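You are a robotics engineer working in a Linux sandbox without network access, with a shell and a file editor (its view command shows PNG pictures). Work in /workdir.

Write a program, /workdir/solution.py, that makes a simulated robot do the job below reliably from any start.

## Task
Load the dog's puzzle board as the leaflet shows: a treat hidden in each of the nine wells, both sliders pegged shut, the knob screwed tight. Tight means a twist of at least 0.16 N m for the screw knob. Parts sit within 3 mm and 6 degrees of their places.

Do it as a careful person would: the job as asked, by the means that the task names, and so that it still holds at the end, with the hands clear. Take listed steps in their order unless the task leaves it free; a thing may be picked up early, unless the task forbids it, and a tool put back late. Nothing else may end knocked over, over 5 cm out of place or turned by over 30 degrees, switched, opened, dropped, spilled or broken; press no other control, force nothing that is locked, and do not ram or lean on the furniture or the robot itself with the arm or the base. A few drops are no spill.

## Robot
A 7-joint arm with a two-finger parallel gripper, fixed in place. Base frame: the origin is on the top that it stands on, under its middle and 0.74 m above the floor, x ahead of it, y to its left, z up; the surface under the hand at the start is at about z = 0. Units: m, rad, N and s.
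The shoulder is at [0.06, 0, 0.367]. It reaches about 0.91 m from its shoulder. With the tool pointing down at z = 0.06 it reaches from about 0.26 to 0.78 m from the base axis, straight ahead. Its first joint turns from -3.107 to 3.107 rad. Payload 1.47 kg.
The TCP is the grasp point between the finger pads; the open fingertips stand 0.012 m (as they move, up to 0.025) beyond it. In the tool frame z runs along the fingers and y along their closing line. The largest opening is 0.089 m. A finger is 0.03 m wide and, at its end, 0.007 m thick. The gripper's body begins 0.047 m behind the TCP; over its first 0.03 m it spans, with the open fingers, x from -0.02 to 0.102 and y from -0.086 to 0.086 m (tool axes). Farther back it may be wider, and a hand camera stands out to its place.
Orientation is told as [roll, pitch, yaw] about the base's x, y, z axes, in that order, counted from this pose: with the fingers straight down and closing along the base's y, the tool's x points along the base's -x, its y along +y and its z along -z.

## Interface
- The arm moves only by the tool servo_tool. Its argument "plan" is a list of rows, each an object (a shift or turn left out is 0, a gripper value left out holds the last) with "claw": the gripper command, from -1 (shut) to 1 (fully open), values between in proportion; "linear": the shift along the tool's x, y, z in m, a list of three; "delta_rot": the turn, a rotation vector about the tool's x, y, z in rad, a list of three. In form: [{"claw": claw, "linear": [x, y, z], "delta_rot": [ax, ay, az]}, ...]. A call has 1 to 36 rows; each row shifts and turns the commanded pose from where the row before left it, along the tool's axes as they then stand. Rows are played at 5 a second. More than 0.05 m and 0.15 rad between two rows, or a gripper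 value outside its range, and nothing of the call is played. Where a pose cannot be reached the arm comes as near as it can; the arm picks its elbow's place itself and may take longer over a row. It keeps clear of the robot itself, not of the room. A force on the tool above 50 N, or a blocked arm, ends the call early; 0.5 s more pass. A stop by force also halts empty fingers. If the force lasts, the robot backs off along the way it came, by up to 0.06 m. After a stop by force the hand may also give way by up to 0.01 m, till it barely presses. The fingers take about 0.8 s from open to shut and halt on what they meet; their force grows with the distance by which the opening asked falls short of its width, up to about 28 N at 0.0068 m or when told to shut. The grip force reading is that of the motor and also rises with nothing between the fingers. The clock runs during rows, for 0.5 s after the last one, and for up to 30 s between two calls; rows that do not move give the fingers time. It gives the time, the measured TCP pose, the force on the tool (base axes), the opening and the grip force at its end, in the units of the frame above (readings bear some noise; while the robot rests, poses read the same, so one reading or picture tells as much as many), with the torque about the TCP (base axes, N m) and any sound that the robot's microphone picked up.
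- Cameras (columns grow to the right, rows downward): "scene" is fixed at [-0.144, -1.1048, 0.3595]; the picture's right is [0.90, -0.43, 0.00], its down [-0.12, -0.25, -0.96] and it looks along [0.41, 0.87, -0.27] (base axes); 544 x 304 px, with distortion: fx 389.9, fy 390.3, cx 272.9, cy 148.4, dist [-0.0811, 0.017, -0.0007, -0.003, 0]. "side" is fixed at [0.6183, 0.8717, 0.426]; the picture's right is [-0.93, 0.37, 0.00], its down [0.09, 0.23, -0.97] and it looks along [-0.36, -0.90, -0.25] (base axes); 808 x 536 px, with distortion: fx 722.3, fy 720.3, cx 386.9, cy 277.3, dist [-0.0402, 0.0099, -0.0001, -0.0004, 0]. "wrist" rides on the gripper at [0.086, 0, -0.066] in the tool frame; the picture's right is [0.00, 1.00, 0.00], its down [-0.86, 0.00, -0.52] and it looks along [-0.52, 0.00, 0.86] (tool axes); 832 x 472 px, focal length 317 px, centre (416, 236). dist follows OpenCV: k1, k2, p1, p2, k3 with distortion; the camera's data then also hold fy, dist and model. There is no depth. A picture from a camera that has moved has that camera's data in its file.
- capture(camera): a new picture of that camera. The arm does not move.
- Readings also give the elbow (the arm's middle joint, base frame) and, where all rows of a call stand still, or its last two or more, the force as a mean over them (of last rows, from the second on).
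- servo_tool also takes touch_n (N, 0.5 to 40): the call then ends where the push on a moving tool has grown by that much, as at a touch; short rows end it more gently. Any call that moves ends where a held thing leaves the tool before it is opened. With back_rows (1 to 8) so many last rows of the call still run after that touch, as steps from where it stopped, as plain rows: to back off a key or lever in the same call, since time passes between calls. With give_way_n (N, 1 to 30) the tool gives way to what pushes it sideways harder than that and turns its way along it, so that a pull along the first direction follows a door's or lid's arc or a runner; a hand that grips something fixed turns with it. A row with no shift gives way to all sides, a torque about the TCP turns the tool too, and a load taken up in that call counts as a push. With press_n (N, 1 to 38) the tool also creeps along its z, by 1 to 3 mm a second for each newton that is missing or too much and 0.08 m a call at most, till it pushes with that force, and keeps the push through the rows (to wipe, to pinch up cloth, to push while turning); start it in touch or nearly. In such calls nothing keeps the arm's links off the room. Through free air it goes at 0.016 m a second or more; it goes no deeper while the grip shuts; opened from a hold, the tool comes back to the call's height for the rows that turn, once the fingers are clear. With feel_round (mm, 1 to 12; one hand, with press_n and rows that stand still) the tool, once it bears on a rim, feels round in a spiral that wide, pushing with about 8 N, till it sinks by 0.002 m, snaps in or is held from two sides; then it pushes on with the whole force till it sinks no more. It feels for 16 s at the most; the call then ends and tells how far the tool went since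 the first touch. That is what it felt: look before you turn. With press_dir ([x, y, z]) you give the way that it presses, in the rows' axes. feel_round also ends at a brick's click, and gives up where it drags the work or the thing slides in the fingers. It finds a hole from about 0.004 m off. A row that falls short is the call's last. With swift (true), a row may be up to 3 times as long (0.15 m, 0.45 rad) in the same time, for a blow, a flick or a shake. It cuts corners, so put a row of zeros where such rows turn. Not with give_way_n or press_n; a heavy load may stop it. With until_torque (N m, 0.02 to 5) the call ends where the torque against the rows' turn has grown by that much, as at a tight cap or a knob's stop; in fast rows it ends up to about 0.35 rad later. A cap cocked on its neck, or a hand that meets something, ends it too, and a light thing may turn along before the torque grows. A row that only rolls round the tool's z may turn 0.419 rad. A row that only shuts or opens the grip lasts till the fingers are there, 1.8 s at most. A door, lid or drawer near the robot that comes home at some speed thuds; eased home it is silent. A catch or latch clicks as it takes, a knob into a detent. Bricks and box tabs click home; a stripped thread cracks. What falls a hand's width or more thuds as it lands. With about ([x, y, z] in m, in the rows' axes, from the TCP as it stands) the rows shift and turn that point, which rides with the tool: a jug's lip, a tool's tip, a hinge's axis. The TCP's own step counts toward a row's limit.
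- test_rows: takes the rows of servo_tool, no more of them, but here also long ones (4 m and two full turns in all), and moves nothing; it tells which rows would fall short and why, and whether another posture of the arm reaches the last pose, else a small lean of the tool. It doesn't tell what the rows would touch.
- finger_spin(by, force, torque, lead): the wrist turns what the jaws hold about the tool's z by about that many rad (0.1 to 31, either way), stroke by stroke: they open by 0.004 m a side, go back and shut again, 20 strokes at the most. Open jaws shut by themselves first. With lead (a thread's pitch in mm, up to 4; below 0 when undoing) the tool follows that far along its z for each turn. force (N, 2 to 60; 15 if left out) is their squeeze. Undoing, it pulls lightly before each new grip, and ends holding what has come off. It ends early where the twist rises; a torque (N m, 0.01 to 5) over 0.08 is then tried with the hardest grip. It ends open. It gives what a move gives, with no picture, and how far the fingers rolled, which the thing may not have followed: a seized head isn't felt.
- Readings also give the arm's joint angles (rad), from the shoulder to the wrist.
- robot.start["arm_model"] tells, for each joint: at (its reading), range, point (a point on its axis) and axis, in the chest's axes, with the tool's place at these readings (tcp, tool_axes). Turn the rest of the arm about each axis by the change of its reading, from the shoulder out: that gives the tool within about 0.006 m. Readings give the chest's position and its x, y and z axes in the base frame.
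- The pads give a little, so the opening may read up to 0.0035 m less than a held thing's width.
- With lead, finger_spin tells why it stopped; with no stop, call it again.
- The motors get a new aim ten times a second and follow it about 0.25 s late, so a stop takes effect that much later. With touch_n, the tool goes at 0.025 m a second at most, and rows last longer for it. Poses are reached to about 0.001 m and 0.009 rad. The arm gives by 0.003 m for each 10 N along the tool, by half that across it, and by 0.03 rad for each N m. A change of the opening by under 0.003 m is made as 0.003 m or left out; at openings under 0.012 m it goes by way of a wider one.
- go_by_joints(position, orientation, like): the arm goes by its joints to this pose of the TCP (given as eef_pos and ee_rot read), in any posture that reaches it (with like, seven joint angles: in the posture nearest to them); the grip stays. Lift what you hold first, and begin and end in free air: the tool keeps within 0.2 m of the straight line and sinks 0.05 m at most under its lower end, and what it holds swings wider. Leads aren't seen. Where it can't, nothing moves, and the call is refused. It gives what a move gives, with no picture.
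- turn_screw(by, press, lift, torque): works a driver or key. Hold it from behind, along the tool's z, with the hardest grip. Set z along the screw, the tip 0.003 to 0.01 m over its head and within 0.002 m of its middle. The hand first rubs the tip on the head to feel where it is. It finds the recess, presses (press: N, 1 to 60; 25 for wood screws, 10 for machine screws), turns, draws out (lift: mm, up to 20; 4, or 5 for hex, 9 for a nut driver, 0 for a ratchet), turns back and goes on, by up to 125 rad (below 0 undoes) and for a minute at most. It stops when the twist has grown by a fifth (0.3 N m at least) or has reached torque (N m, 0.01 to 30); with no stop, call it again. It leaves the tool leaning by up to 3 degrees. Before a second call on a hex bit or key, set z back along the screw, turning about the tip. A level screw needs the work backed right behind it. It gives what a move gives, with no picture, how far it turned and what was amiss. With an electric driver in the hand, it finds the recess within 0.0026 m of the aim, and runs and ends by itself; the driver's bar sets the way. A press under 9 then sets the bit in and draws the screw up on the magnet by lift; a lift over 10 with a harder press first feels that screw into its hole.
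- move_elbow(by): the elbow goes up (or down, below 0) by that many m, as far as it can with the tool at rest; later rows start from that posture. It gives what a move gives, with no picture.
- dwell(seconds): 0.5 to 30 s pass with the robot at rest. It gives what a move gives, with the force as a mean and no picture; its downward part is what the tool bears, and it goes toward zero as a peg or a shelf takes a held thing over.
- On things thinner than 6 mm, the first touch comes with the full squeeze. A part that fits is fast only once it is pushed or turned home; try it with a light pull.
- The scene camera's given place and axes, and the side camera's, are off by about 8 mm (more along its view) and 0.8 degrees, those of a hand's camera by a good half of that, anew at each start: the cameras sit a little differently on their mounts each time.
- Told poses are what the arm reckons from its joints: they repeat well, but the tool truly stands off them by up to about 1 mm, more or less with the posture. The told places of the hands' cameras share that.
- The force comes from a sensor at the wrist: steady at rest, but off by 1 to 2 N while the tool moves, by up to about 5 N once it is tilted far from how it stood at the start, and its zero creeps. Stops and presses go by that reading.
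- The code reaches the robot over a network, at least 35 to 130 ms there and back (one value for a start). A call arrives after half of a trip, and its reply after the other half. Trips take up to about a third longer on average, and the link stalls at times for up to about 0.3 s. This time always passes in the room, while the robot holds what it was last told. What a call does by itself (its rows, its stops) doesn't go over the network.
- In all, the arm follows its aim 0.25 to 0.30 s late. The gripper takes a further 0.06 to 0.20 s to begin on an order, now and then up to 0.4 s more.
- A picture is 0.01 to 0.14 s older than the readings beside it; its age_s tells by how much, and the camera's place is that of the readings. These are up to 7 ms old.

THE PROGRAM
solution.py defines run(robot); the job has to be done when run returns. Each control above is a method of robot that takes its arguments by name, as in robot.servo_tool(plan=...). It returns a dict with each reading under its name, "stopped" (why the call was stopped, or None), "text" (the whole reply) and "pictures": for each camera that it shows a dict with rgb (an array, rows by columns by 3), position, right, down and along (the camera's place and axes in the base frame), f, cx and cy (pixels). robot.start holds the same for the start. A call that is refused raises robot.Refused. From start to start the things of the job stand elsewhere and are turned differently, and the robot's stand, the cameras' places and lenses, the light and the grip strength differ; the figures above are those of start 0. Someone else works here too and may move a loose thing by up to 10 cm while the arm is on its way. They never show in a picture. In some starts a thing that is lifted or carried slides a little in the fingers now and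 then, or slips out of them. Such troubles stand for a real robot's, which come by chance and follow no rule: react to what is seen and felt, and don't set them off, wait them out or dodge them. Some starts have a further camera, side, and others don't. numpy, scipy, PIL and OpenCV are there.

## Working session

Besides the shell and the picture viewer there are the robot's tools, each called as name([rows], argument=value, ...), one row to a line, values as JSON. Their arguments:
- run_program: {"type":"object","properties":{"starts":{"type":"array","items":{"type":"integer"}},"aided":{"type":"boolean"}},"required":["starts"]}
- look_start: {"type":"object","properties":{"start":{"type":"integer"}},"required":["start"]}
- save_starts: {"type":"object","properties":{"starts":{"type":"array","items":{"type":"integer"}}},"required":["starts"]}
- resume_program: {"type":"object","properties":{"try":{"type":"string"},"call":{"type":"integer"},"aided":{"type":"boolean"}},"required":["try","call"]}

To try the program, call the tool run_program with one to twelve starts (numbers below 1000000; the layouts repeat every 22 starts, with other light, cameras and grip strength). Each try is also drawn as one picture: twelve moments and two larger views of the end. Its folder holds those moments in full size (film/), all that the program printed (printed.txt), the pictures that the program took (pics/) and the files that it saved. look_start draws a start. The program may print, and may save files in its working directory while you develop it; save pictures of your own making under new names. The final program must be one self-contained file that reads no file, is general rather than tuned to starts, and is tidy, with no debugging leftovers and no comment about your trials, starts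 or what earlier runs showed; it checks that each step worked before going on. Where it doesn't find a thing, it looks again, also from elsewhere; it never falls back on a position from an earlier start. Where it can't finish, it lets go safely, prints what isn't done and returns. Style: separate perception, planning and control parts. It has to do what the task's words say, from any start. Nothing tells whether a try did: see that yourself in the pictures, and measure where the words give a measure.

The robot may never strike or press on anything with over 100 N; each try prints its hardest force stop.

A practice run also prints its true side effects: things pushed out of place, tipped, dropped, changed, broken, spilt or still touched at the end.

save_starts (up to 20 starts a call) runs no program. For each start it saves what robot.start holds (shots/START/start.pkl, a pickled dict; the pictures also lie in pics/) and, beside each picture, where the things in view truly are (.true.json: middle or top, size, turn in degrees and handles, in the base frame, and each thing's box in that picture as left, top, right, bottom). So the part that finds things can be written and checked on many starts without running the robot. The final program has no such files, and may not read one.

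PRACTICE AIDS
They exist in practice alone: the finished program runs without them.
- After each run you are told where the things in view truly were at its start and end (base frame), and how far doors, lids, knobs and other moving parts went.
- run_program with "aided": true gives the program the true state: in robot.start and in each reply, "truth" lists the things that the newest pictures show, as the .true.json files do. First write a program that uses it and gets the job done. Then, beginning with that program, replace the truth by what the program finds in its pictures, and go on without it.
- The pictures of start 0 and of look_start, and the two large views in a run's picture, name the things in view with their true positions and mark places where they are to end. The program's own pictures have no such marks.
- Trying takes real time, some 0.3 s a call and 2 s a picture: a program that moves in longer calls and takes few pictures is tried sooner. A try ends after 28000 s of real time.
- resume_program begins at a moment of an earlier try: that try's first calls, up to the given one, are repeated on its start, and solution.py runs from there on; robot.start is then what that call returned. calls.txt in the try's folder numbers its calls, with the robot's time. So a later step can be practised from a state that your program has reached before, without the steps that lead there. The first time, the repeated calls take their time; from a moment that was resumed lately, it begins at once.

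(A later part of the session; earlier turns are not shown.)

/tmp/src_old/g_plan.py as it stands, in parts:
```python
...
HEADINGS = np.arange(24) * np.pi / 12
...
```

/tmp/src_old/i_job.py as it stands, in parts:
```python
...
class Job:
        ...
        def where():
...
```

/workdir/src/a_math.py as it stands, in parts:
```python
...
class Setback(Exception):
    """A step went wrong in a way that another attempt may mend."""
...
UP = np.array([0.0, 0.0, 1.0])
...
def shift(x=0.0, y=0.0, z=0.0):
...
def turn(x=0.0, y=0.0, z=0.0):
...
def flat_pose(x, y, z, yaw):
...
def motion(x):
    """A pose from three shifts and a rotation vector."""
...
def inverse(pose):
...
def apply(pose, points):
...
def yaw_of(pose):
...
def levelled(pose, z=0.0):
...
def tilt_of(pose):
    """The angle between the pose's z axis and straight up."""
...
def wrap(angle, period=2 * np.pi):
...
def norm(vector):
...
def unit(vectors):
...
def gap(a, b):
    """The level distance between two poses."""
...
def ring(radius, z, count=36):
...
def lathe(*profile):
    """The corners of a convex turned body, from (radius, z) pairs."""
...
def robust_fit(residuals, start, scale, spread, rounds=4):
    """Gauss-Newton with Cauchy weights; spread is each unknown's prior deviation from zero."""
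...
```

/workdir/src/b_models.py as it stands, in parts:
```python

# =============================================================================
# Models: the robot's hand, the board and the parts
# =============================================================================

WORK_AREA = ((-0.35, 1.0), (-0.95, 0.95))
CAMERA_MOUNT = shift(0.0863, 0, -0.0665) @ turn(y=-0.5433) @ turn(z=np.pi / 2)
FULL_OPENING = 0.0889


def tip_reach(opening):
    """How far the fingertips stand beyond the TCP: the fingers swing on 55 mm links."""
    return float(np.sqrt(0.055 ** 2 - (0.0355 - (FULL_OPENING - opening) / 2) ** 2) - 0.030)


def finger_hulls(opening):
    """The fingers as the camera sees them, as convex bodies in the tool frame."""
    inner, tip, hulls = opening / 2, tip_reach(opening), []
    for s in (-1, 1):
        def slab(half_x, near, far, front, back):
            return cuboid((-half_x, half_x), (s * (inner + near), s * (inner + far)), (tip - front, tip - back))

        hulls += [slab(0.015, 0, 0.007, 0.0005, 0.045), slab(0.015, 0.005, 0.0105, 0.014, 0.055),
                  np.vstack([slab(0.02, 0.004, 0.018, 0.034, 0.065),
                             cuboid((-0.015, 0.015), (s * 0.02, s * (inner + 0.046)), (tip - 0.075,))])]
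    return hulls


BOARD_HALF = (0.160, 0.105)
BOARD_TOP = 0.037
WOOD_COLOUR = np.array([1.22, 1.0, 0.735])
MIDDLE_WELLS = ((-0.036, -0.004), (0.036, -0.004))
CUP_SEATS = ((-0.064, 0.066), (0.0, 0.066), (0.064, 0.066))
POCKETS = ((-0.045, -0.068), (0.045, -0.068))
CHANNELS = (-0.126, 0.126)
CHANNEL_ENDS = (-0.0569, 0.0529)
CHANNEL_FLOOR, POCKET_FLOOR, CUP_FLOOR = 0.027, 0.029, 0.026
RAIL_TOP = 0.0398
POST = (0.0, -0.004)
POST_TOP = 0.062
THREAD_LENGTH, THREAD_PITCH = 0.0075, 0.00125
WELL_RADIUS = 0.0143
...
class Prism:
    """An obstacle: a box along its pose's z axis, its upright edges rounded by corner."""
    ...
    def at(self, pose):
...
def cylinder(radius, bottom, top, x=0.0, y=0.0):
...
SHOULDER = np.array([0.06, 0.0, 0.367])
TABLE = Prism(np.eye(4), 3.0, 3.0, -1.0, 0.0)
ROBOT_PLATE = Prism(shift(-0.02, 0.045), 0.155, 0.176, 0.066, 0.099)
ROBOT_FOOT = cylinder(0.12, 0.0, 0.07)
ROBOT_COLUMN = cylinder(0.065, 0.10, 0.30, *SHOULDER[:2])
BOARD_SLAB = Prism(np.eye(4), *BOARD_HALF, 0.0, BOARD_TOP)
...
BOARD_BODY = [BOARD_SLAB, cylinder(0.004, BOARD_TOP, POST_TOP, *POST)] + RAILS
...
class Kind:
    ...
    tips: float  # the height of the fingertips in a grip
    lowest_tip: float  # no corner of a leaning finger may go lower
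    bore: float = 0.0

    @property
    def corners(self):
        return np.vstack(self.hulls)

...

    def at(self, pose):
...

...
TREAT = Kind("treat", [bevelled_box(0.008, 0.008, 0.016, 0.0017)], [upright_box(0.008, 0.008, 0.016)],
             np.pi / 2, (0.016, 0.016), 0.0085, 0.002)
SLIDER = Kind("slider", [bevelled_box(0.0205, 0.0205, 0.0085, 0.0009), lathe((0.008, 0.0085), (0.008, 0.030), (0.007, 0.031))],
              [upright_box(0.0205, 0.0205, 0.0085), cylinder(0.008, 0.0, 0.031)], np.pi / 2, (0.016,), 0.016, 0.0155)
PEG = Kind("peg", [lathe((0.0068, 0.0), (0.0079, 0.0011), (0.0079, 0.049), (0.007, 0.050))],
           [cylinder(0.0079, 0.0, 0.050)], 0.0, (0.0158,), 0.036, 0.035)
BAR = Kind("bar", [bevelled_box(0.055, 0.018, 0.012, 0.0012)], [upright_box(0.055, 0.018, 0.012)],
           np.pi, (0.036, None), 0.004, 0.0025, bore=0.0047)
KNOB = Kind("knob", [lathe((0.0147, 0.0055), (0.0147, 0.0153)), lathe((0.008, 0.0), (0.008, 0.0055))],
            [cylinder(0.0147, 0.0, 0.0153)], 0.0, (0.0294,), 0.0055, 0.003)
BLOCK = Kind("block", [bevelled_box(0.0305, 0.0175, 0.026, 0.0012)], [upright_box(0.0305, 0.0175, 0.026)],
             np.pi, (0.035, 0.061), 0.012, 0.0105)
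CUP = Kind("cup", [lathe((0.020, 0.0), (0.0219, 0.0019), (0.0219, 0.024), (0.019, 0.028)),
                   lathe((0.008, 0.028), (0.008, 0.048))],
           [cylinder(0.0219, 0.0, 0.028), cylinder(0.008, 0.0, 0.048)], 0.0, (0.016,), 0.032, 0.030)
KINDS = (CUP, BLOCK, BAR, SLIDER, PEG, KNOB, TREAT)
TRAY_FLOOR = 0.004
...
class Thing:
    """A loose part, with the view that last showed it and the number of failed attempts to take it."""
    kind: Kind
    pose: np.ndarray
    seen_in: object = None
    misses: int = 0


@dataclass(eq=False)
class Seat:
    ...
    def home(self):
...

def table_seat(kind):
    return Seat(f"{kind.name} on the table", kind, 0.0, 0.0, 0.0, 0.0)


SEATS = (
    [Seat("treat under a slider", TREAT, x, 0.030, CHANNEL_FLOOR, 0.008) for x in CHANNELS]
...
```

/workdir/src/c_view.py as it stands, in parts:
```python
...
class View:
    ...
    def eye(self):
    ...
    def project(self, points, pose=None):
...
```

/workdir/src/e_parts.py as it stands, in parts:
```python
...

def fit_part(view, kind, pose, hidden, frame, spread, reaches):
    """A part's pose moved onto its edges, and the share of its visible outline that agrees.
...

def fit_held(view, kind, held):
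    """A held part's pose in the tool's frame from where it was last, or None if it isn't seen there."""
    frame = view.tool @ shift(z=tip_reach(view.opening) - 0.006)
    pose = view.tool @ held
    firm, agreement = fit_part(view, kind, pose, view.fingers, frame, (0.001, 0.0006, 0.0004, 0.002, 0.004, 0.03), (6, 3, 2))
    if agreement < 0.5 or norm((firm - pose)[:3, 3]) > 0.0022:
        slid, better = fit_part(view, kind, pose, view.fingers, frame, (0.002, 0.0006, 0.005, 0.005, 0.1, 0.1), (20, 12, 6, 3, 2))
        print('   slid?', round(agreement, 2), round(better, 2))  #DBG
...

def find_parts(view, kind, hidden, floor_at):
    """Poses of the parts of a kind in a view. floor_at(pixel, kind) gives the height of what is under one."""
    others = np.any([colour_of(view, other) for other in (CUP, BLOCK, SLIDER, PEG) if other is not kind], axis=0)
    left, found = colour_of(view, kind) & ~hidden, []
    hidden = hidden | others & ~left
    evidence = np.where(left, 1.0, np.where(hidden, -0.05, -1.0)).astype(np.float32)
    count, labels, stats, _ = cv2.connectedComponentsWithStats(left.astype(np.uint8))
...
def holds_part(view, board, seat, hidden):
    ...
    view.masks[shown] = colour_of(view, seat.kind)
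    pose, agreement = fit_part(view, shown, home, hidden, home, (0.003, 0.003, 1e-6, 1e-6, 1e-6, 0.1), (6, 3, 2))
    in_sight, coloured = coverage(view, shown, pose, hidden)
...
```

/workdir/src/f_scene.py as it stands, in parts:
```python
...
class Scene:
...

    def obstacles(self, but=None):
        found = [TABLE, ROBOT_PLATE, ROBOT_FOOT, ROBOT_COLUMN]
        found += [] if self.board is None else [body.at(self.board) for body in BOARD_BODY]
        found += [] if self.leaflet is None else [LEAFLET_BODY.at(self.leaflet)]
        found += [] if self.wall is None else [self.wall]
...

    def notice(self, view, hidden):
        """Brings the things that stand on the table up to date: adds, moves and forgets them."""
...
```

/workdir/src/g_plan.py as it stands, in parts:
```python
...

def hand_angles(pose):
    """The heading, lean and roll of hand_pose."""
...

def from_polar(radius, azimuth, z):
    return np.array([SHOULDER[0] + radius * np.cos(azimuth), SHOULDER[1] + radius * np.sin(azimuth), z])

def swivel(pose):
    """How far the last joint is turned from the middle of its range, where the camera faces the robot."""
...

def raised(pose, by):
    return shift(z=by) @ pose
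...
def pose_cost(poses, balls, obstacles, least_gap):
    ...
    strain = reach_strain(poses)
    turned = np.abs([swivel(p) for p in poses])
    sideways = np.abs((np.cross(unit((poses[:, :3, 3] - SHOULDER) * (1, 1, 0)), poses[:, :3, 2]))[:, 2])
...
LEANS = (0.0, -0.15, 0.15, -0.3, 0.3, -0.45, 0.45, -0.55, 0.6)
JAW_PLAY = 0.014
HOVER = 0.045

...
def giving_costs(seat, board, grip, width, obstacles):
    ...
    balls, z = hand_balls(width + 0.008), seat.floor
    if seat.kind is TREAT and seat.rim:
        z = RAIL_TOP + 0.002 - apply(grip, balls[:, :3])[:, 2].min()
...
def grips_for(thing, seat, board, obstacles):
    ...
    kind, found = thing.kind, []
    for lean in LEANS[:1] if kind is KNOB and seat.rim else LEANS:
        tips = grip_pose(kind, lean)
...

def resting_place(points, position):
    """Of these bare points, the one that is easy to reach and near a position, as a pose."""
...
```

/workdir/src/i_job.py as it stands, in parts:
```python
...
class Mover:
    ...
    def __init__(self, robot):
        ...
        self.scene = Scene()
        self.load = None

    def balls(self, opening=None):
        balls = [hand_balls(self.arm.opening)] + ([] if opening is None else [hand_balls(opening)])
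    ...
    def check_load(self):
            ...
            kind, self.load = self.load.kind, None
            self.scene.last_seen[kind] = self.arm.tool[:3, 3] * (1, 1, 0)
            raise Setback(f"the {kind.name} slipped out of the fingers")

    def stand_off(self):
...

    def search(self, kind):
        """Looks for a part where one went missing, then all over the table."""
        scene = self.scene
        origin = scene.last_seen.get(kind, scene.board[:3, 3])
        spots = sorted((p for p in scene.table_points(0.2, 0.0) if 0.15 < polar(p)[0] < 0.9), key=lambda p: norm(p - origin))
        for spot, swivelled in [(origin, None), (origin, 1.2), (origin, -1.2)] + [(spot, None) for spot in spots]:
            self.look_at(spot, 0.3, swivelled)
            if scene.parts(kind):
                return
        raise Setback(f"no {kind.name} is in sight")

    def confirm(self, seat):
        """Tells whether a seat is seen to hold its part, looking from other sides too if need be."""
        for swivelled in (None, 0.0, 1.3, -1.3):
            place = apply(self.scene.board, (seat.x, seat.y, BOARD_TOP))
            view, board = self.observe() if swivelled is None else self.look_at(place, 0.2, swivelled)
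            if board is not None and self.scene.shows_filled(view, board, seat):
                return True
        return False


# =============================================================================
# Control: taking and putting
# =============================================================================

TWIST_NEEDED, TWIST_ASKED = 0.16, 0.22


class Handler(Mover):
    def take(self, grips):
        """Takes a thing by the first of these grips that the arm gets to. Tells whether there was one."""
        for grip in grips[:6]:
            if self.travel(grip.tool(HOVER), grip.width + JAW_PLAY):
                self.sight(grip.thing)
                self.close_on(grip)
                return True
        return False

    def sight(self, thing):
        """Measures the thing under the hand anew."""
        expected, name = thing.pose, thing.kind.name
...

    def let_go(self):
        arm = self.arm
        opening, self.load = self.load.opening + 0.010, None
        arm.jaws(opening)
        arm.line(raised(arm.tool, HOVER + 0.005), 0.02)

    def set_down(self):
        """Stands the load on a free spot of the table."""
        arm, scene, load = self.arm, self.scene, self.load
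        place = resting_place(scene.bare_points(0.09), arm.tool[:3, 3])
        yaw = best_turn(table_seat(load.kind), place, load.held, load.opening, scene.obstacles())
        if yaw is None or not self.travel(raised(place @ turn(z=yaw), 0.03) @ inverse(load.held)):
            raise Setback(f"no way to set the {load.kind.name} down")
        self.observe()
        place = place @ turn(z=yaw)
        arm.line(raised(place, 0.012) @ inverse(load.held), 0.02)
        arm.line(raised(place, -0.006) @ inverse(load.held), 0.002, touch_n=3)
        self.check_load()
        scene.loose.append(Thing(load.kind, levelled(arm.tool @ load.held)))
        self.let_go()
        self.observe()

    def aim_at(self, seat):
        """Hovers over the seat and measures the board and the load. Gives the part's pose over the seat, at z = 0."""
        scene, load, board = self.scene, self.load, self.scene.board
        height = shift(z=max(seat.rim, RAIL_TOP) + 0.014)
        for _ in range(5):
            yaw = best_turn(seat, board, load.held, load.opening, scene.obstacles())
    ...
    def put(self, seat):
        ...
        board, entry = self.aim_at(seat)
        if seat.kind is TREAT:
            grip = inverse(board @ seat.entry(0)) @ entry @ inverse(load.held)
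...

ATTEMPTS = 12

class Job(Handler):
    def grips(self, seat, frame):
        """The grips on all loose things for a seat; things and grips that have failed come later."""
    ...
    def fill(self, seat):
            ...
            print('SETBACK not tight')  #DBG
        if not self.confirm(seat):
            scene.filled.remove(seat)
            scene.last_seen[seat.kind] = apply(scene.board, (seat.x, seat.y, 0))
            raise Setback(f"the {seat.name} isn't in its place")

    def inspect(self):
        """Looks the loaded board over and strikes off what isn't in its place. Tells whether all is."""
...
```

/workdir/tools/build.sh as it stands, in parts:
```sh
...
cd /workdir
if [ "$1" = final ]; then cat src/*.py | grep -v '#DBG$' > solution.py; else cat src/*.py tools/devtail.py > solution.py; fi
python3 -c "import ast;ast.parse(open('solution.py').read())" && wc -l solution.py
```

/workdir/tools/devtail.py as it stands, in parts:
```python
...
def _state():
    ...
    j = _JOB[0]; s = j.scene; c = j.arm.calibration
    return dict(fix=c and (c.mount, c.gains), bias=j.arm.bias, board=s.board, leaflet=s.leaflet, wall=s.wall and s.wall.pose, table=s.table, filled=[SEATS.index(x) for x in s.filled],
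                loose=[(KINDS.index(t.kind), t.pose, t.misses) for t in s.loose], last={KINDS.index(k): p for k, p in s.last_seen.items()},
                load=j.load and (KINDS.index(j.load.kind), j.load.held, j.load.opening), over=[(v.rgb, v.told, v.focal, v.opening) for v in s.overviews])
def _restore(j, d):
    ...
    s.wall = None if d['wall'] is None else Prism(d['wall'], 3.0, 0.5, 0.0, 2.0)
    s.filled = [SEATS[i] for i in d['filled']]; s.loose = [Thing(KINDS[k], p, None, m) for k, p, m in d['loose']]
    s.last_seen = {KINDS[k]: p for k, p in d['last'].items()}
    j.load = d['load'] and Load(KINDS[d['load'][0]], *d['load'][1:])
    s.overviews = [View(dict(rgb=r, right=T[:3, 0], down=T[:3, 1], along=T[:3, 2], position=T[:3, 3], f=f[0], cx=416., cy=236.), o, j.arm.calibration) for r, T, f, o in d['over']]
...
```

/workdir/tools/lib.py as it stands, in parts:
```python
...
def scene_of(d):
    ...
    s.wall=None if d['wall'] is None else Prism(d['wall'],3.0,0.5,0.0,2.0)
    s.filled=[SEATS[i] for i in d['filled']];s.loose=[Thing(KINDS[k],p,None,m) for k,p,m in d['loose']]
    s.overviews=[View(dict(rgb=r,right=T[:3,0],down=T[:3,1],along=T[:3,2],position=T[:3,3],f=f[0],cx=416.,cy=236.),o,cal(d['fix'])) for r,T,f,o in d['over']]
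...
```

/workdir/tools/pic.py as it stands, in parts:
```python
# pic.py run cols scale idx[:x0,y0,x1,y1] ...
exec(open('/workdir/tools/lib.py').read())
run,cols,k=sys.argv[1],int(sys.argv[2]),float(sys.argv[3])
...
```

```bash
cd /workdir; python3 - <<'E'
def sub(path, a, b, n=1):
    s=open(path).read(); assert a in s,(path,a); open(path,'w').write(s.replace(a,b,n))
def cut(path, a, b, new):
    s=open(path).read(); i=s.index(a); j=s.index(b,i) if b else len(s); open(path,'w').write(s[:i]+new+s[j:])
M,P,G,S,J='src/b_models.py','src/e_parts.py','src/g_plan.py','src/f_scene.py','src/i_job.py'
sub(M,'''    lowest_tip: float  # no corner of a leaning finger may go lower
    bore: float = 0.0
''','''    lowest_tip: float  # no corner of a leaning finger may go lower
    pinches: tuple  # where else it may be held, as (along the jaws' width, height)
    steady: float  # the tilt from which it surely drops back upright
    bore: float = 0.0
''')
sub(M,'(0.016, 0.016), 0.0085, 0.002)','(0.016, 0.016), 0.0085, 0.002, ((0, 0.009), (0, 0.012), (0, 0.0135)), 0.3)')
sub(M,'''np.pi / 2, (0.016,), 0.016, 0.0155)''','''np.pi / 2, (0.016,), 0.016, 0.0155,
              ((0, 0.021), (0, 0.026)), 0.7)''')
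sub(M,'(0.0158,), 0.036, 0.035)','(0.0158,), 0.036, 0.035, ((0, 0.025), (0, 0.034), (0, 0.043)), 0.03)')
sub(M,'0.004, 0.0025, bore=0.0047)','0.004, 0.0025, tuple((x, 0.007) for x in (0, -0.03, 0.03, -0.047, 0.047)), 0.5, 0.0047)')
sub(M,'(0.0294,), 0.0055, 0.003)','(0.0294,), 0.0055, 0.003, ((0, 0.0105),), 0.25)')
sub(M,'(0.035, 0.061), 0.012, 0.0105)','(0.035, 0.061), 0.012, 0.0105, ((0, 0.006), (0, 0.013), (0, 0.020)), 0.5)')
sub(M,'''0.0, (0.016,), 0.032, 0.030)''','''0.0, (0.016,), 0.032, 0.030,
           ((0, 0.039), (0, 0.044)), 0.55)''')
open(M,'a').write('''

RECESSES = ([cylinder(WELL_RADIUS, seat.floor, 1, seat.x, seat.y) for seat in SEATS if seat.kind is TREAT]
            + [cylinder(0.0223, CUP_FLOOR, 1, x, y) for x, y in CUP_SEATS]
            + [Prism(shift(x, y), 0.0309, 0.0179, POCKET_FLOOR, 1) for x, y in POCKETS]
            + [Prism(shift(x, np.mean(CHANNEL_ENDS)), 0.0209, np.ptp(CHANNEL_ENDS) / 2, CHANNEL_FLOOR, 1) for x in CHANNELS])


@dataclass
class CarvedBoard:
    """The board's slab as an obstacle, with its recesses left free."""
    pose: np.ndarray
    top: float = BOARD_TOP

    def distance(self, points):
        local = apply(inverse(self.pose), points)
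        return np.max([BOARD_SLAB.distance(local)] + [-recess.distance(local) for recess in RECESSES], axis=0)
''')
sub(M,'''    """A loose part, with the view that last showed it and the number of failed attempts to take it."""
    kind: Kind
    pose: np.ndarray
    seen_in: object = None
    misses: int = 0
''','''    """A loose part, with the view that last showed it and the number of failed attempts to take it."""
    kind: Kind
    pose: np.ndarray
    seen_in: object = None
    misses: int = 0
    stray: bool = False  # it doesn't simply stand on the table, so one view can't place it
''')
cut(M,'\n\ndef table_seat','\n\nSEATS = (','')
# multi-view fit
cut(P,'def fit_part(','def fit_held(','''def fit_part(sights, kind, pose, frame, spread, reaches):
    """A part's pose moved onto its edges, and the share of its visible outline that agrees.

    sights are (view, hidden pixels) pairs; spread tells how far the part may shift along and turn about frame's axes.
    """
    local, total = inverse(frame) @ pose, np.zeros(6)
    for reach in reaches:
        found = [part_edges(view, kind, frame @ motion(total) @ local, reach, hidden) for view, hidden in sights]
        count = sum(len(edges.points) for edges in found)
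        if count < 8:
            return pose, 0.0
        noise = max(1, reach / 2) * max(1, np.sqrt(count / 40))
        total = robust_fit(lambda x: np.concatenate([e.residuals(frame @ motion(x) @ local) for e in found]) / noise,
                           total, max(0.6, reach / 3) / noise, spread, 3)
    pose = frame @ motion(total) @ local
    return pose, sum(edges.support(pose, 1.3) for edges in found) / sum(edges.sought for edges in found)


def fit_resting(view, kind, pose, hidden):
    return fit_part([(view, hidden)], kind, pose, shift(*pose[:3, 3]), (0.02, 0.02, 1e-6, 1e-6, 1e-6, 0.3), (6, 3, 2))


''')
sub(P,'fit_part(view, kind, pose, view.fingers, frame, (0.001,','fit_part(sights, kind, pose, frame, (0.001,')
sub(P,'fit_part(view, kind, pose, view.fingers, frame, (0.002,','fit_part(sights, kind, pose, frame, (0.002,')
sub(P,'    pose = view.tool @ held\n','    pose, sights = view.tool @ held, [(view, view.fingers)]\n')
sub(P,'fit_part(view, shown, home, hidden, home,','fit_part([(view, hidden)], shown, home, home,')
sub(P,'''def find_parts(view, kind, hidden, floor_at):
    """Poses of the parts of a kind in a view. floor_at(pixel, kind) gives the height of what is under one."""
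    others = np.any([colour_of(view, other) for other in (CUP, BLOCK, SLIDER, PEG) if other is not kind], axis=0)
    left, found = colour_of(view, kind) & ~hidden, []
    hidden = hidden | others & ~left
''','''def other_colours(view, kind):
    """The pixels of bright parts of other kinds, which may stand in front of one of this kind."""
    others = [colour_of(view, other) for other in (CUP, BLOCK, SLIDER, PEG) if other is not kind]
    return np.any(others, axis=0) & ~colour_of(view, kind)


def find_parts(view, kind, hidden, floor_at):
    """Poses of the upright parts of a kind in a view. floor_at(pixel, kind) gives the height of what is under one."""
    left, found = colour_of(view, kind) & ~hidden, []
    hidden = hidden | other_colours(view, kind)
''')
open(P,'a').write('''

# =============================================================================
# Perception: parts that lie anyhow
# =============================================================================

def patches(view, kind, hidden, floor_at):
    """The patches of a kind's colour that are of about a part's size, each with about where that part would be."""
    mask = grown(grown(colour_of(view, kind) & ~hidden, -2), 2)
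    count, labels, stats, middles = cv2.connectedComponentsWithStats(mask.astype(np.uint8))
    for label in range(1, count):
        place = view.on_plane(middles[label], floor_at(middles[label], kind) + 0.01)
        area = view.stencil(kind.at(shift(*place)))[0].sum()
        if 0.25 * area < stats[label, cv2.CC_STAT_AREA] < 3.5 * area and norm(place - view.eye) < 0.7:
            yield labels == label, place


def triangulate(views, masks):
    """The point nearest to the rays through the masks' middles."""
    rays = [unit(view.on_plane(np.argwhere(mask).mean(0)[::-1], 0) - view.eye) for view, mask in zip(views, masks)]
    across = [np.eye(3) - np.outer(ray, ray) for ray in rays]
    return np.linalg.lstsq(np.vstack(across), np.concatenate([a @ view.eye for a, view in zip(across, views)]), rcond=None)[0]


def orientations(kind):
    """Turns that come within some 15 degrees of every way in which a part may lie."""
    spins = np.arange(0, kind.period, np.pi / 8) if kind.period else [0.0]
    for tilt in np.radians(np.arange(0, 91 if kind in (TREAT, PEG, BAR, BLOCK) else 181, 22.5)):
        for heading in np.linspace(0, 2 * np.pi, 1 + int(15 * np.sin(tilt)), endpoint=False):
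            for spin in spins:
                yield turn(z=heading) @ turn(y=tilt) @ turn(z=spin - heading)


def most_upright(kind, pose, views):
    """Of the poses that look alike, the one to reckon with; a round part gets its y axis level."""
    middle = shift(z=kind.height / 2)
    flips = [np.eye(4)] + [turn(x=np.pi)] * (kind in (TREAT, PEG, BAR, BLOCK))
    flips += [turn(*axis) for axis in np.pi / 2 * np.vstack([np.eye(3)[:2], -np.eye(3)[:2]])] * (kind is TREAT)
    pose = max((pose @ middle @ flip @ inverse(middle) for flip in flips),
               key=lambda p: p[2, 2] * 0.01 + (sum(bone_shown(view, p) for view in views) if kind is BLOCK else 0))
    return pose if kind.period else pose @ turn(z=np.arctan2(pose[2, 1], pose[2, 0]))


def bone_shown(view, pose):
    """Above zero where a block's top shows its white bone, below where it is plain, 0 where it faces away."""
    shaft = apply(pose, np.linspace((-0.015, 0, BLOCK.height), (0.015, 0, BLOCK.height), 9))
    pixels = view.project(shaft)
    if unit(view.eye - shaft[4]) @ pose[:3, 2] < 0.25:
        return 0.0
    seen = view.inside(pixels) & ~view.lookup(view.fingers, pixels)
    return float((seen * np.where(view.lookup(view.sat, pixels) < 0.25, 1, -1)).mean())


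def fit_stray(kind, sights, masks, ground):
    """The pose of a part that lies anyhow on these obstacles, from its patches in several views, or None."""
    views = [view for view, _ in sights]
    centre, middle = triangulate(views, masks), shift(z=-kind.height * (0.35 if kind in (SLIDER, CUP) else 0.5))
    evidence = [np.where(mask, 1.0, np.where(hidden, -0.05, -1.0)).astype(np.float32) for mask, (_, hidden) in zip(masks, sights)]

    def overlap(pose):
        stencils = [view.stencil(kind.at(pose)) for view in views]
        return sum((crop(e, low, stencil.shape[::-1]) * stencil).sum() for e, (stencil, low) in zip(evidence, stencils))

    def refine(pose):
        pose, agreement = fit_part(sights, kind, pose, shift(*centre), (0.01,) * 3 + (0.3,) * 3, (14, 10, 6, 3, 2))
        pose = most_upright(kind, pose, views)
        share = overlap(pose) / sum(mask.sum() for mask in masks)
        return pose, agreement, share

    def score(fit):
        pose, agreement, share = fit
        clear = min(o.distance(apply(pose, kind.corners)).min() for o in ground)
        return agreement + share - 100 * max(0, -clear - 0.002) - 30 * np.clip(clear - 0.002, 0, 0.005)

    trials = sorted((shift(*centre) @ rest @ middle for rest in orientations(kind)), key=overlap, reverse=True)
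    fits = [refine(pose) for pose in trials[:14]]
    if kind is KNOB:
        knurl = shift(z=KNOB.pinches[0][1])
        fits += [refine(pose @ knurl @ turn(x=np.pi) @ inverse(knurl)) for pose, _, _ in fits[:4]]
    pose, agreement, share = best = max(fits, key=score)
    print('   stray', kind.name, pose[:3, 3], 'tilt', round(np.degrees(tilt_of(pose))), np.round([agreement, share, score(best)], 2))  #DBG
    if agreement < 0.45 or share < 0.5:
        return None
    return levelled(pose, pose[2, 3]) if tilt_of(pose) < 0.06 else pose
''')
# planning
cut(G,'def hand_angles(','def from_polar(','''def hand_angles(poses):
    """The heading, lean and roll of hand_pose."""
    return (np.arctan2(poses[..., 0, 1], -poses[..., 1, 1]), np.arctan2(poses[..., 2, 0], -poses[..., 2, 2]),
            -np.arcsin(np.clip(poses[..., 2, 1], -1, 1)))


def polar(positions):
    """Distance and direction from the arm's first axis."""
    dx, dy = positions[..., 0] - SHOULDER[0], positions[..., 1] - SHOULDER[1]
    return np.hypot(dx, dy), np.arctan2(dy, dx)


''')
cut(G,'def swivel(','def raised(','''def swivel(poses):
    """How far the last joint is turned from the middle of its range, where the camera looks toward the robot."""
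    return wrap(hand_angles(poses)[0] - polar(poses[..., :3, 3])[1])


''')
sub(G,'np.abs([swivel(p) for p in poses])','np.abs(swivel(poses))')
sub(G,'''    if seat.kind is TREAT and seat.rim:''','''    if seat.kind is TREAT:''')
sub(G,'''    for lean in LEANS[:1] if kind is KNOB and seat.rim else LEANS:''','''    for lean in LEANS[:1] if kind is KNOB else LEANS:''')
cut(G,'def resting_place(',None,'''def standing_lean(kind, lean):
    """For a part held at this lean: the tool's lean that stands it upright, else on its side, and a cost."""
    options = [(np.inf, 0.0)]
    for rest, slack in ((0, kind.steady), (np.pi / 2, 0.3), (-np.pi / 2, 0.3)):
        wanted = wrap(lean - rest)
        possible = float(np.clip(wanted, *LEAN_LIMITS))
        if abs(wanted - possible) <= slack:
            options.append((7 * abs(rest) + 4 * abs(wanted - possible) + abs(possible), possible))
    return min(options)[::-1]


def standing_pose(kind, held):
    """The tool's pose, camera toward x, that sets a held part down at the origin."""
    tool = hand_pose((0, 0, 0), 0, standing_lean(kind, hand_angles(inverse(held))[1])[0])
    corners = apply(tool @ held, kind.corners)
    return shift(*-corners[:, :2].mean(0), -corners[:, 2].min()) @ tool


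def regrips_for(thing, obstacles):
    """Grips on a thing that lies anyhow or in a corner, to set it down elsewhere and more upright; the best first."""
    kind, found = thing.kind, []
    leans, pads = HEADINGS - np.pi, list(itertools.product((0, -0.005, 0.005, -0.01, 0.01), (0.009, 0.005, 0.0025)))
    choices = list(itertools.product(leans, kind.pinches, pads))
    prices = np.array([standing_lean(kind, lean)[1] + 20 * abs(u) + 100 * abs(x) + 0.004 / depth - 60 * z * (kind is BLOCK)
                       * np.cos(lean) + 150 * (z - 0.009) * (kind is TREAT) for lean, (u, z), (x, depth) in choices])
    for width, headings in grip_headings(kind):
        grips = np.array([hand_pose((u, 0, z), 0, lean) @ shift(x, 0, depth - tip_reach(width)) for lean, (u, z), (x, depth) in choices])
        corners = grips @ [[-0.015, 0.015], [0, 0], [tip_reach(width)] * 2, [1, 1]]
        usable = np.isfinite(prices) & (corners[:, 2].min(1) > (kind.bodies[0].top + 0.001 if len(kind.bodies) > 1 else -1))
        for step, askew in headings:
            poses = turn(z=HEADINGS[step]) @ grips
            _, lean, roll = hand_angles(thing.pose @ poses)
            keep = usable & (np.abs(roll) < 0.6) & (lean > LEAN_LIMITS[0] - 0.1) & (lean < LEAN_LIMITS[1] + 0.1)
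            if keep.any():
                costs, backs = taking_costs(thing.pose @ poses[keep], width, obstacles)
                costs += (prices + np.abs(lean) + 4 * np.abs(roll))[keep] + 3 * abs(askew)
                found += [Grip(thing, *grip) for grip in zip(poses[keep], itertools.repeat(width), backs, costs)]

    def can_stand(grip):
        tool = standing_pose(kind, inverse(grip.pose))
        return clearances(tool[None], hand_balls(grip.width + 0.01), [TABLE]).min() > 0.001

    ranked = sorted((grip for grip in found if np.isfinite(grip.cost)), key=lambda grip: grip.cost)
    return list(itertools.islice(filter(can_stand, ranked), 40))


def resting_places(points, tool, current, balls, obstacles):
    """Tool poses that set a part down on one of these points, the easiest first. tool does so at the origin."""
    poses = np.array([flat_pose(*point, polar(point)[1] + more) @ tool for point in points for more in (0, -0.7, 0.7)])
    radius, azimuth = polar(poses[:, :3, 3])
    costs = (pose_cost(raised(poses, 0.02), balls, obstacles, 0.012) + np.linalg.norm(poses[:, :3, 3] - current[:3, 3], axis=1)
             + 4 * np.abs(radius - 0.43 - 0.12 * tool[0, 2]) + np.maximum(0, np.abs(azimuth) - 1.8))
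    return [poses[i] for i in np.argsort(costs) if np.isfinite(costs[i])]
''')
sub(G,'JAW_PLAY = 0.014\n','LEAN_LIMITS = (-0.53, 1.05)\nJAW_PLAY = 0.014\n')
# scene
sub(S,'''    def obstacles(self, but=None):
        found = [TABLE, ROBOT_PLATE, ROBOT_FOOT, ROBOT_COLUMN]
        found += [] if self.board is None else [body.at(self.board) for body in BOARD_BODY]
''','''    def obstacles(self, but=None, carved=False):
        found = [TABLE, ROBOT_PLATE, ROBOT_FOOT, ROBOT_COLUMN]
        if self.board is not None:
            found += [CarvedBoard(self.board) if carved and body is BOARD_SLAB else body.at(self.board) for body in BOARD_BODY]
''')
cut(S,'    def notice(',None,'''    def floor_finder(self, view):
        """A function that tells the height of what is under a part at a pixel: the board, the tray or the table."""
        table = is_table(view)

        def floor_at(pixel, kind):
            if BOARD_SLAB.at(self.board).distance(view.on_plane(pixel, BOARD_TOP + 0.005)) < 0.006:
                return BOARD_TOP
            around = view.project(view.on_plane(pixel, 0.01) + ring(0.022, 0.0))
            return TRAY_FLOOR if kind is TREAT and view.lookup(table, around).mean() < 0.5 else 0.0

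        return floor_at

    def explained(self, view, things):
        """The pixels that the fixtures, the parts in their seats and these things account for."""
        hulls = [hull for thing in things for hull in thing.kind.at(thing.pose)]
        hulls += [apply(self.board @ seat.home(), lathe((WELL_RADIUS, 0), (WELL_RADIUS, TREAT.height)))
                  for seat in self.filled if seat.kind is TREAT]
        return self.fixtures(view) | self.covers(view, self.board) | view.silhouette(hulls, 3)

    def unexplained(self, view, kind, known):
        """The patches of a kind's colour over the table that none of the known things accounts for."""
        return [(mask, place) for mask, place in patches(view, kind, self.explained(view, known), self.floor_finder(view))
                if polygon_distance(place[None, :2], self.table) < 0.02]

    def notice(self, view, hidden):
        """Brings the things that stand on the table up to date: adds, moves and forgets them."""
        hidden = hidden | self.fixtures(view)
        for thing in [thing for thing in self.loose if thing.stray]:
            shown, coloured = coverage(view, thing.kind, thing.pose, hidden)
            if shown > 0.7 and coloured < 0.2:
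                self.forget(thing)
            elif shown > 0.3 and coloured > 0.55:
                thing.seen_in = view
            hidden = hidden | view.silhouette(thing.kind.at(thing.pose), 4)
        hidden = hidden | self.covers(view, self.board) | view.silhouette([BOARD_SLAB.at(self.board).corners()], 1)
        floor_at = self.floor_finder(view)
        for kind in KINDS:
            found = [pose for pose in find_parts(view, kind, hidden, floor_at) if self.plausible(view, kind, pose)]
            poses = list(found)
            for thing in [thing for thing in self.parts(kind) if not thing.stray]:
                shown, coloured = coverage(view, kind, thing.pose, hidden)
                distances = [gap(pose, thing.pose) for pose in poses]
                if min(distances, default=1) < 0.016:
                    pose = poses.pop(int(np.argmin(distances)))
                    change = wrap(yaw_of(pose) - yaw_of(thing.pose), kind.period) if kind.period else 0.0
                    thing.pose, thing.seen_in = flat_pose(*pose[:3, 3], yaw_of(thing.pose) + change), view
                elif shown > 0.7 and coloured < 0.3 or any(gap(pose, thing.pose) < 0.016 for pose in found):
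                    self.forget(thing)
            self.loose += [Thing(kind, pose, view) for pose in poses]
            hidden = hidden | view.silhouette([hull for t in self.parts(kind) for hull in kind.at(t.pose)], 2)

    def plausible(self, view, kind, pose):
        """Whether a find is near enough and on the table; the knob, dark as any shadow, needs table round it."""
        if polygon_distance(pose[None, :2, 3], self.table) > 0.02 or norm(pose[:3, 3] - view.eye) > 0.7:
            return False
        if kind is KNOB:
            around = view.project(apply(pose, ring(0.03, 0.0)))
            return view.lookup(is_table(view), around)[~view.lookup(view.fingers, around)].sum() > 0.35 * len(around)
        return pose[2, 3] < BOARD_TOP and (kind is not BLOCK or bone_shown(view, pose) > -0.7)
''')
# job
cut(J,'    def search(self, kind):','    def confirm(','''    def search(self, kind):
        """Looks for one more part of a kind: first where one went missing, then all over the table."""
        scene = self.scene
        origin, known, tried = scene.last_seen.get(kind, scene.board[:3, 3]), list(scene.loose), []
        spots = sorted((p for p in scene.table_points(0.2, 0.0) if 0.15 < polar(p)[0] < 0.9), key=lambda p: norm(p - origin))
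        for spot, swivelled in [(origin, None), (origin, 1.2), (origin, -1.2)] + [(spot, None) for spot in spots]:
            view, board = self.look_at(spot, 0.28, swivelled)
            if view is None:
                continue
            for seat in [seat for seat in SEATS if seat.kind is kind and kind is not KNOB and seat not in scene.filled]:
                if board is not None and scene.shows_filled(view, board, seat):
                    scene.filled.append(seat)
                    return
            known = [thing for thing in scene.loose if thing in known or thing.kind is not kind]
            places = [thing.pose[:3, 3] for thing in scene.parts(kind) if thing not in known]
            places += sorted((place for _, place in scene.unexplained(view, kind, scene.loose)), key=lambda p: norm(p - origin))
            for place in places:
                if all(norm(place - other) > 0.025 for other in tried):
                    tried.append(place)
                    if self.examine(kind, place, known):
                        return
            if any(thing not in known for thing in scene.parts(kind)):
                return
        raise Setback(f"no {kind.name} is in sight")

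    def examine(self, kind, place, known):
        """Looks at a place from several sides to learn how the part there lies. Tells whether one does."""
        scene, sights, masks = self.scene, [], []
        start = np.copysign(1.4, swivel(self.arm.tool))
        for distance, swivelled in itertools.product((0.19, 0.26), (start, 0.0, -start)):
            view, _ = self.look_at(place, distance, swivelled, -0.1)
            found = [] if view is None else [p for p in scene.unexplained(view, kind, known) if norm(p[1] - place) < 0.04]
            if found:
                masks.append(min(found, key=lambda patch: norm(patch[1] - place))[0])
                sights.append((view, (scene.explained(view, known) | other_colours(view, kind)) & ~masks[-1]))
            elif view is not None and not masks and distance > 0.2:
                return False
            if len(sights) == 3:
                break
        if len(sights) < 2 or np.ptp([view.eye for view, _ in sights], axis=0).max() < 0.05:
            return False
        pose = fit_stray(kind, sights, masks, [TABLE, CarvedBoard(scene.board)])
        if pose is None:
            return False
        scene.loose = [t for t in scene.loose if t in known or gap(t.pose, pose) > 0.04]
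        stands = tilt_of(pose) == 0 and pose[2, 3] < 0.002 + TRAY_FLOOR * (kind is TREAT)
        scene.loose.append(Thing(kind, pose, sights[-1][0], stray=not stands))
        return True

''')
cut(J,'    def set_down(self):','    def aim_at(','''    def set_down(self):
        """Sets the load down on a free spot of the table, as upright as the grip allows."""
        arm, scene, load = self.arm, self.scene, self.load
        tool, points = standing_pose(load.kind, load.held), scene.bare_points(0.075)
        places = resting_places(points, tool, arm.tool, self.balls(), scene.obstacles()) if len(points) else []
        place = next((place for place in places[:6] if self.travel(raised(place, 0.03))), None)
        if place is None:
            raise Setback(f"no way to set the {load.kind.name} down")
        self.observe()
        arm.line(raised(place, 0.012), 0.02)
        arm.line(raised(place, -0.008), 0.002, touch_n=3)
        self.check_load()
        pose = arm.tool @ load.held
        print('  set down', pose[:3, 3], round(np.degrees(tilt_of(pose))), 'lean', hand_angles(arm.tool)[1], (arm.tool - place)[2, 3] * 1e3)  #DBG
        self.let_go(arm.tool[:3, 2] * -1)
        if tilt_of(pose) < 0.1:
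            scene.loose.append(Thing(load.kind, levelled(pose)))
        else:
            self.lose(load.kind, pose[:3, 3])

''')
sub(J,'''    def let_go(self):
        arm = self.arm
        opening, self.load = self.load.opening + 0.010, None
        arm.jaws(opening)
        arm.line(raised(arm.tool, HOVER + 0.005), 0.02)
''','''    def let_go(self, back=UP):
        arm = self.arm
        opening, self.load = self.load.opening + 0.010, None
        arm.jaws(opening)
        arm.line(shift(*(unit(back + 0.3 * UP) * (HOVER + 0.005))) @ arm.tool, 0.02)
''')
sub(J,'self.let_go(arm.tool[:3, 2] * -1)','self.let_go(-arm.tool[:3, 2])')
sub(J,'''            self.scene.last_seen[kind] = self.arm.tool[:3, 3] * (1, 1, 0)
            raise Setback(f"the {kind.name} slipped out of the fingers")
''','''            self.lose(kind, apply(self.arm.tool, (0, 0, 0.02)))
            raise Setback(f"the {kind.name} slipped out of the fingers")

    def lose(self, kind, place):
        """Notes a part that lies in an unknown way about there, to be looked for before anything else."""
        self.scene.last_seen[kind] = place * (1, 1, 0)
        self.lost = kind
''')
sub(J,'''        self.load = None

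    def balls''','''        self.load = self.lost = None

    def balls''')
cut(J,'    def grips(self, seat, frame):','    def inspect(','''    def grips(self, kind, plan):
        """The grips that plan finds on the loose things of a kind; things and grips that have failed come later."""
        found = []
        for thing in self.scene.parts(kind):
            grips = plan(thing)
            first = thing.misses % max(len(grips), 1)
            found += (grips[first:] + grips[:first])[:4]
        return sorted(found, key=lambda grip: grip.cost + 2 * grip.thing.misses - 10 * grip.thing.stray)

    def fetch(self, seat):
        """Takes a part for a seat. One that can't go there in one grip is set down on the table instead."""
        scene, kind = self.scene, seat.kind
        strays = [thing for thing in scene.parts(kind) if thing.stray]

        def direct(thing):
            usable = tilt_of(thing.pose) < 0.1 and (thing.stray or not strays)
            return grips_for(thing, seat, scene.board, scene.obstacles(thing)) if usable else []

        def by_table(thing):
            return regrips_for(thing, scene.obstacles(thing, carved=True)) if thing.stray or not strays else []

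        if not self.take(self.grips(kind, direct)):
            if not self.take(self.grips(kind, by_table)):
                self.stand_off()
                raise Setback(f"no way to a {kind.name}")
            self.set_down()

    def fill(self, seat):
        """One attempt to fill a seat, or a step toward that."""
        scene = self.scene
        if self.load and (self.load.misses > 1 or self.load.kind is not seat.kind):
            self.set_down()
        if self.lost or not (self.load or scene.parts(seat.kind)):
            kind, self.lost = self.lost or seat.kind, None
            return self.search(kind)
        if not self.load:
            self.fetch(seat)
        if not self.load:
            return
        self.load.misses += 1
        self.put(seat)
        scene.filled.append(seat)
        if seat.kind is KNOB and not self.tighten():
            print('SETBACK not tight')  #DBG
        if not self.confirm(seat):
            self.strike_off(seat)
            raise Setback(f"the {seat.name} isn't in its place")

    def strike_off(self, seat):
        self.scene.filled.remove(seat)
        self.lose(seat.kind, apply(self.scene.board, (seat.x, seat.y, 0)))

''')
sub(J,'''            if not self.confirm(seat):
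                scene.filled.remove(seat)
        return''','''            if not self.confirm(seat):
                self.strike_off(seat)
        return''')
sub(J,'ATTEMPTS = 12','ATTEMPTS = 16')
D='tools/devtail.py'
sub(D,'t.pose, t.misses) for','t.pose, t.misses, t.stray) for')
sub(D,'p, None, m) for k, p, m in','p, None, *m) for k, p, *m in')
sub(D,'return dict(fix=c and','return dict(lost=j.lost and KINDS.index(j.lost) + 1, fix=c and')
sub(D,"    j.load = d['load'] and","    j.lost = d['lost'] and KINDS[d['lost'] - 1]\n    j.load = d['load'] and")
sub('tools/lib.py','p,None,m) for k,p,m in','p,None,*m) for k,p,*m in')
E
tools/build.sh
cat > /tmp/p.py <<'E'
exec(open('/workdir/tools/lib.py').read())
for run in ['runs/008_start21','runs/008_start3','runs/008_start7']:
    V=load(run,fix='last');sc=Scene();sc.board=V[-1].info['board'];sc.map_room(V[:4])
    for v in V[1:7]: sc.notice(v,v.fingers)
    o=run[9:]+str([len(sc.parts(k)) for k in KINDS]);t0=time.time();pts=sc.bare_points(.075);o+=f' bare {len(pts)} '
    for seat in SEATS:
        G=sorted([g for t in sc.parts(seat.kind) for g in grips_for(t,seat,sc.board,sc.obstacles(t))[:1]],key=lambda g:g.cost)
        tag=''
        if not G and sc.parts(seat.kind):
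            t1=time.time();G=sorted([g for t in sc.parts(seat.kind) for g in regrips_for(t,sc.obstacles(t,True))[:1]],key=lambda g:g.cost);tag='T'
            if G: print(seat.name,np.round(hand_angles(G[0].tool()),2),G[0].pose[:3,3].round(3),round(time.time()-t1,1),len(resting_places(pts,standing_pose(seat.kind,inverse(G[0].pose)),G[0].tool(),hand_balls(.03),sc.obstacles())))
        if G:
            g=G[0];sc.loose.remove(g.thing)
            o+=f'{tag}{g.cost:.0f}{"a" if g.back[2]<.999 else ""} '
        else: o+=f'-{seat.kind.name}{[t.pose[:2,3].round(2) for t in sc.parts(seat.kind)]} '
        sc.filled.append(seat)
    print(o,round(time.time()-t0,1))
for k in KINDS:
    sc.loose=[];o=k.name
    for tilt in (90,120,180):
      for hd in (0,1.5):
        R=turn(z=hd)@turn(y=np.radians(tilt))@turn(z=np.pi/2*(k in(BAR,BLOCK)));p=shift(.1,-.45,-apply(R,k.corners)[:,2].min())@R
        if tilt==120 and k not in(CUP,SLIDER) or tilt==180 and k in (TREAT,PEG,BAR): continue
        G=regrips_for(Thing(k,p),sc.obstacles(None,True))
        o+=f' | {tilt} '+(f'c{G[0].cost:.0f} l{hand_angles(G[0].tool())[1]:.1f}>{hand_angles(standing_pose(k,inverse(G[0].pose)))[1]:.1f} t{np.degrees(tilt_of(standing_pose(k,inverse(G[0].pose))@inverse(G[0].pose))):.0f}' if G else 'none')
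    print(o)
E
python3 /tmp/p.py
```

```text
2129 solution.py
start21[3, 2, 1, 2, 2, 1, 9] bare 206 2 2 1 1 2 1 2 3 5a 1 2 1 1 2 1 2 1 0 0 0  6.1
knob [-1.24  0.26 -0.  ] [-0.001  0.005  0.03 ] 0.2 441
start3[3, 2, 1, 2, 2, 1, 8] bare 209 2 2 2 2 2 2 2 3 -treat[] 2 2 1 1 2 T3 1 2 0 0 1  5.9
bar [ 2.83  0.79 -0.  ] [-0.055  0.     0.029] 0.2 308
knob [-0.28  0.26 -0.  ] [-0.005  0.001  0.03 ] 0.2 288
start7[3, 2, 1, 2, 2, 1, 9] bare 166 2 2 1 1 1 1 1 1 1 2 2 2 4 T10a T4 1 2 0 0 0  8.1
cup | 90 c4 l-0.3>1.1 t15 | 90 c3 l1.0>-0.5 t0 | 120 c14 l0.0>0.5 t90 | 120 c13 l-0.0>-0.5 t90 | 180 c16 l-0.3>1.1 t105 | 180 c16 l-0.3>1.1 t105
block | 90 c4 l-0.3>1.1 t15 | 90 c2 l1.0>-0.5 t0 | 180 c14 l-0.5>1.0 t90 | 180 c14 l-0.5>1.0 t90
bar | 90 none | 90 none
slider | 90 c4 l-0.3>1.1 t15 | 90 c3 l1.0>-0.5 t0 | 120 c13 l0.0>0.5 t90 | 120 c13 l-0.0>-0.5 t90 | 180 c16 l-0.5>1.0 t90 | 180 c16 l-0.5>1.0 t90
peg | 90 c7 l-0.5>1.0 t0 | 90 c6 l1.0>-0.5 t0
knob | 90 c8 l-0.5>1.0 t0 | 90 c6 l1.0>-0.5 t0 | 180 none | 180 none
treat | 90 c13 l0.0>0.0 t90 | 90 c13 l-0.0>0.0 t90
```

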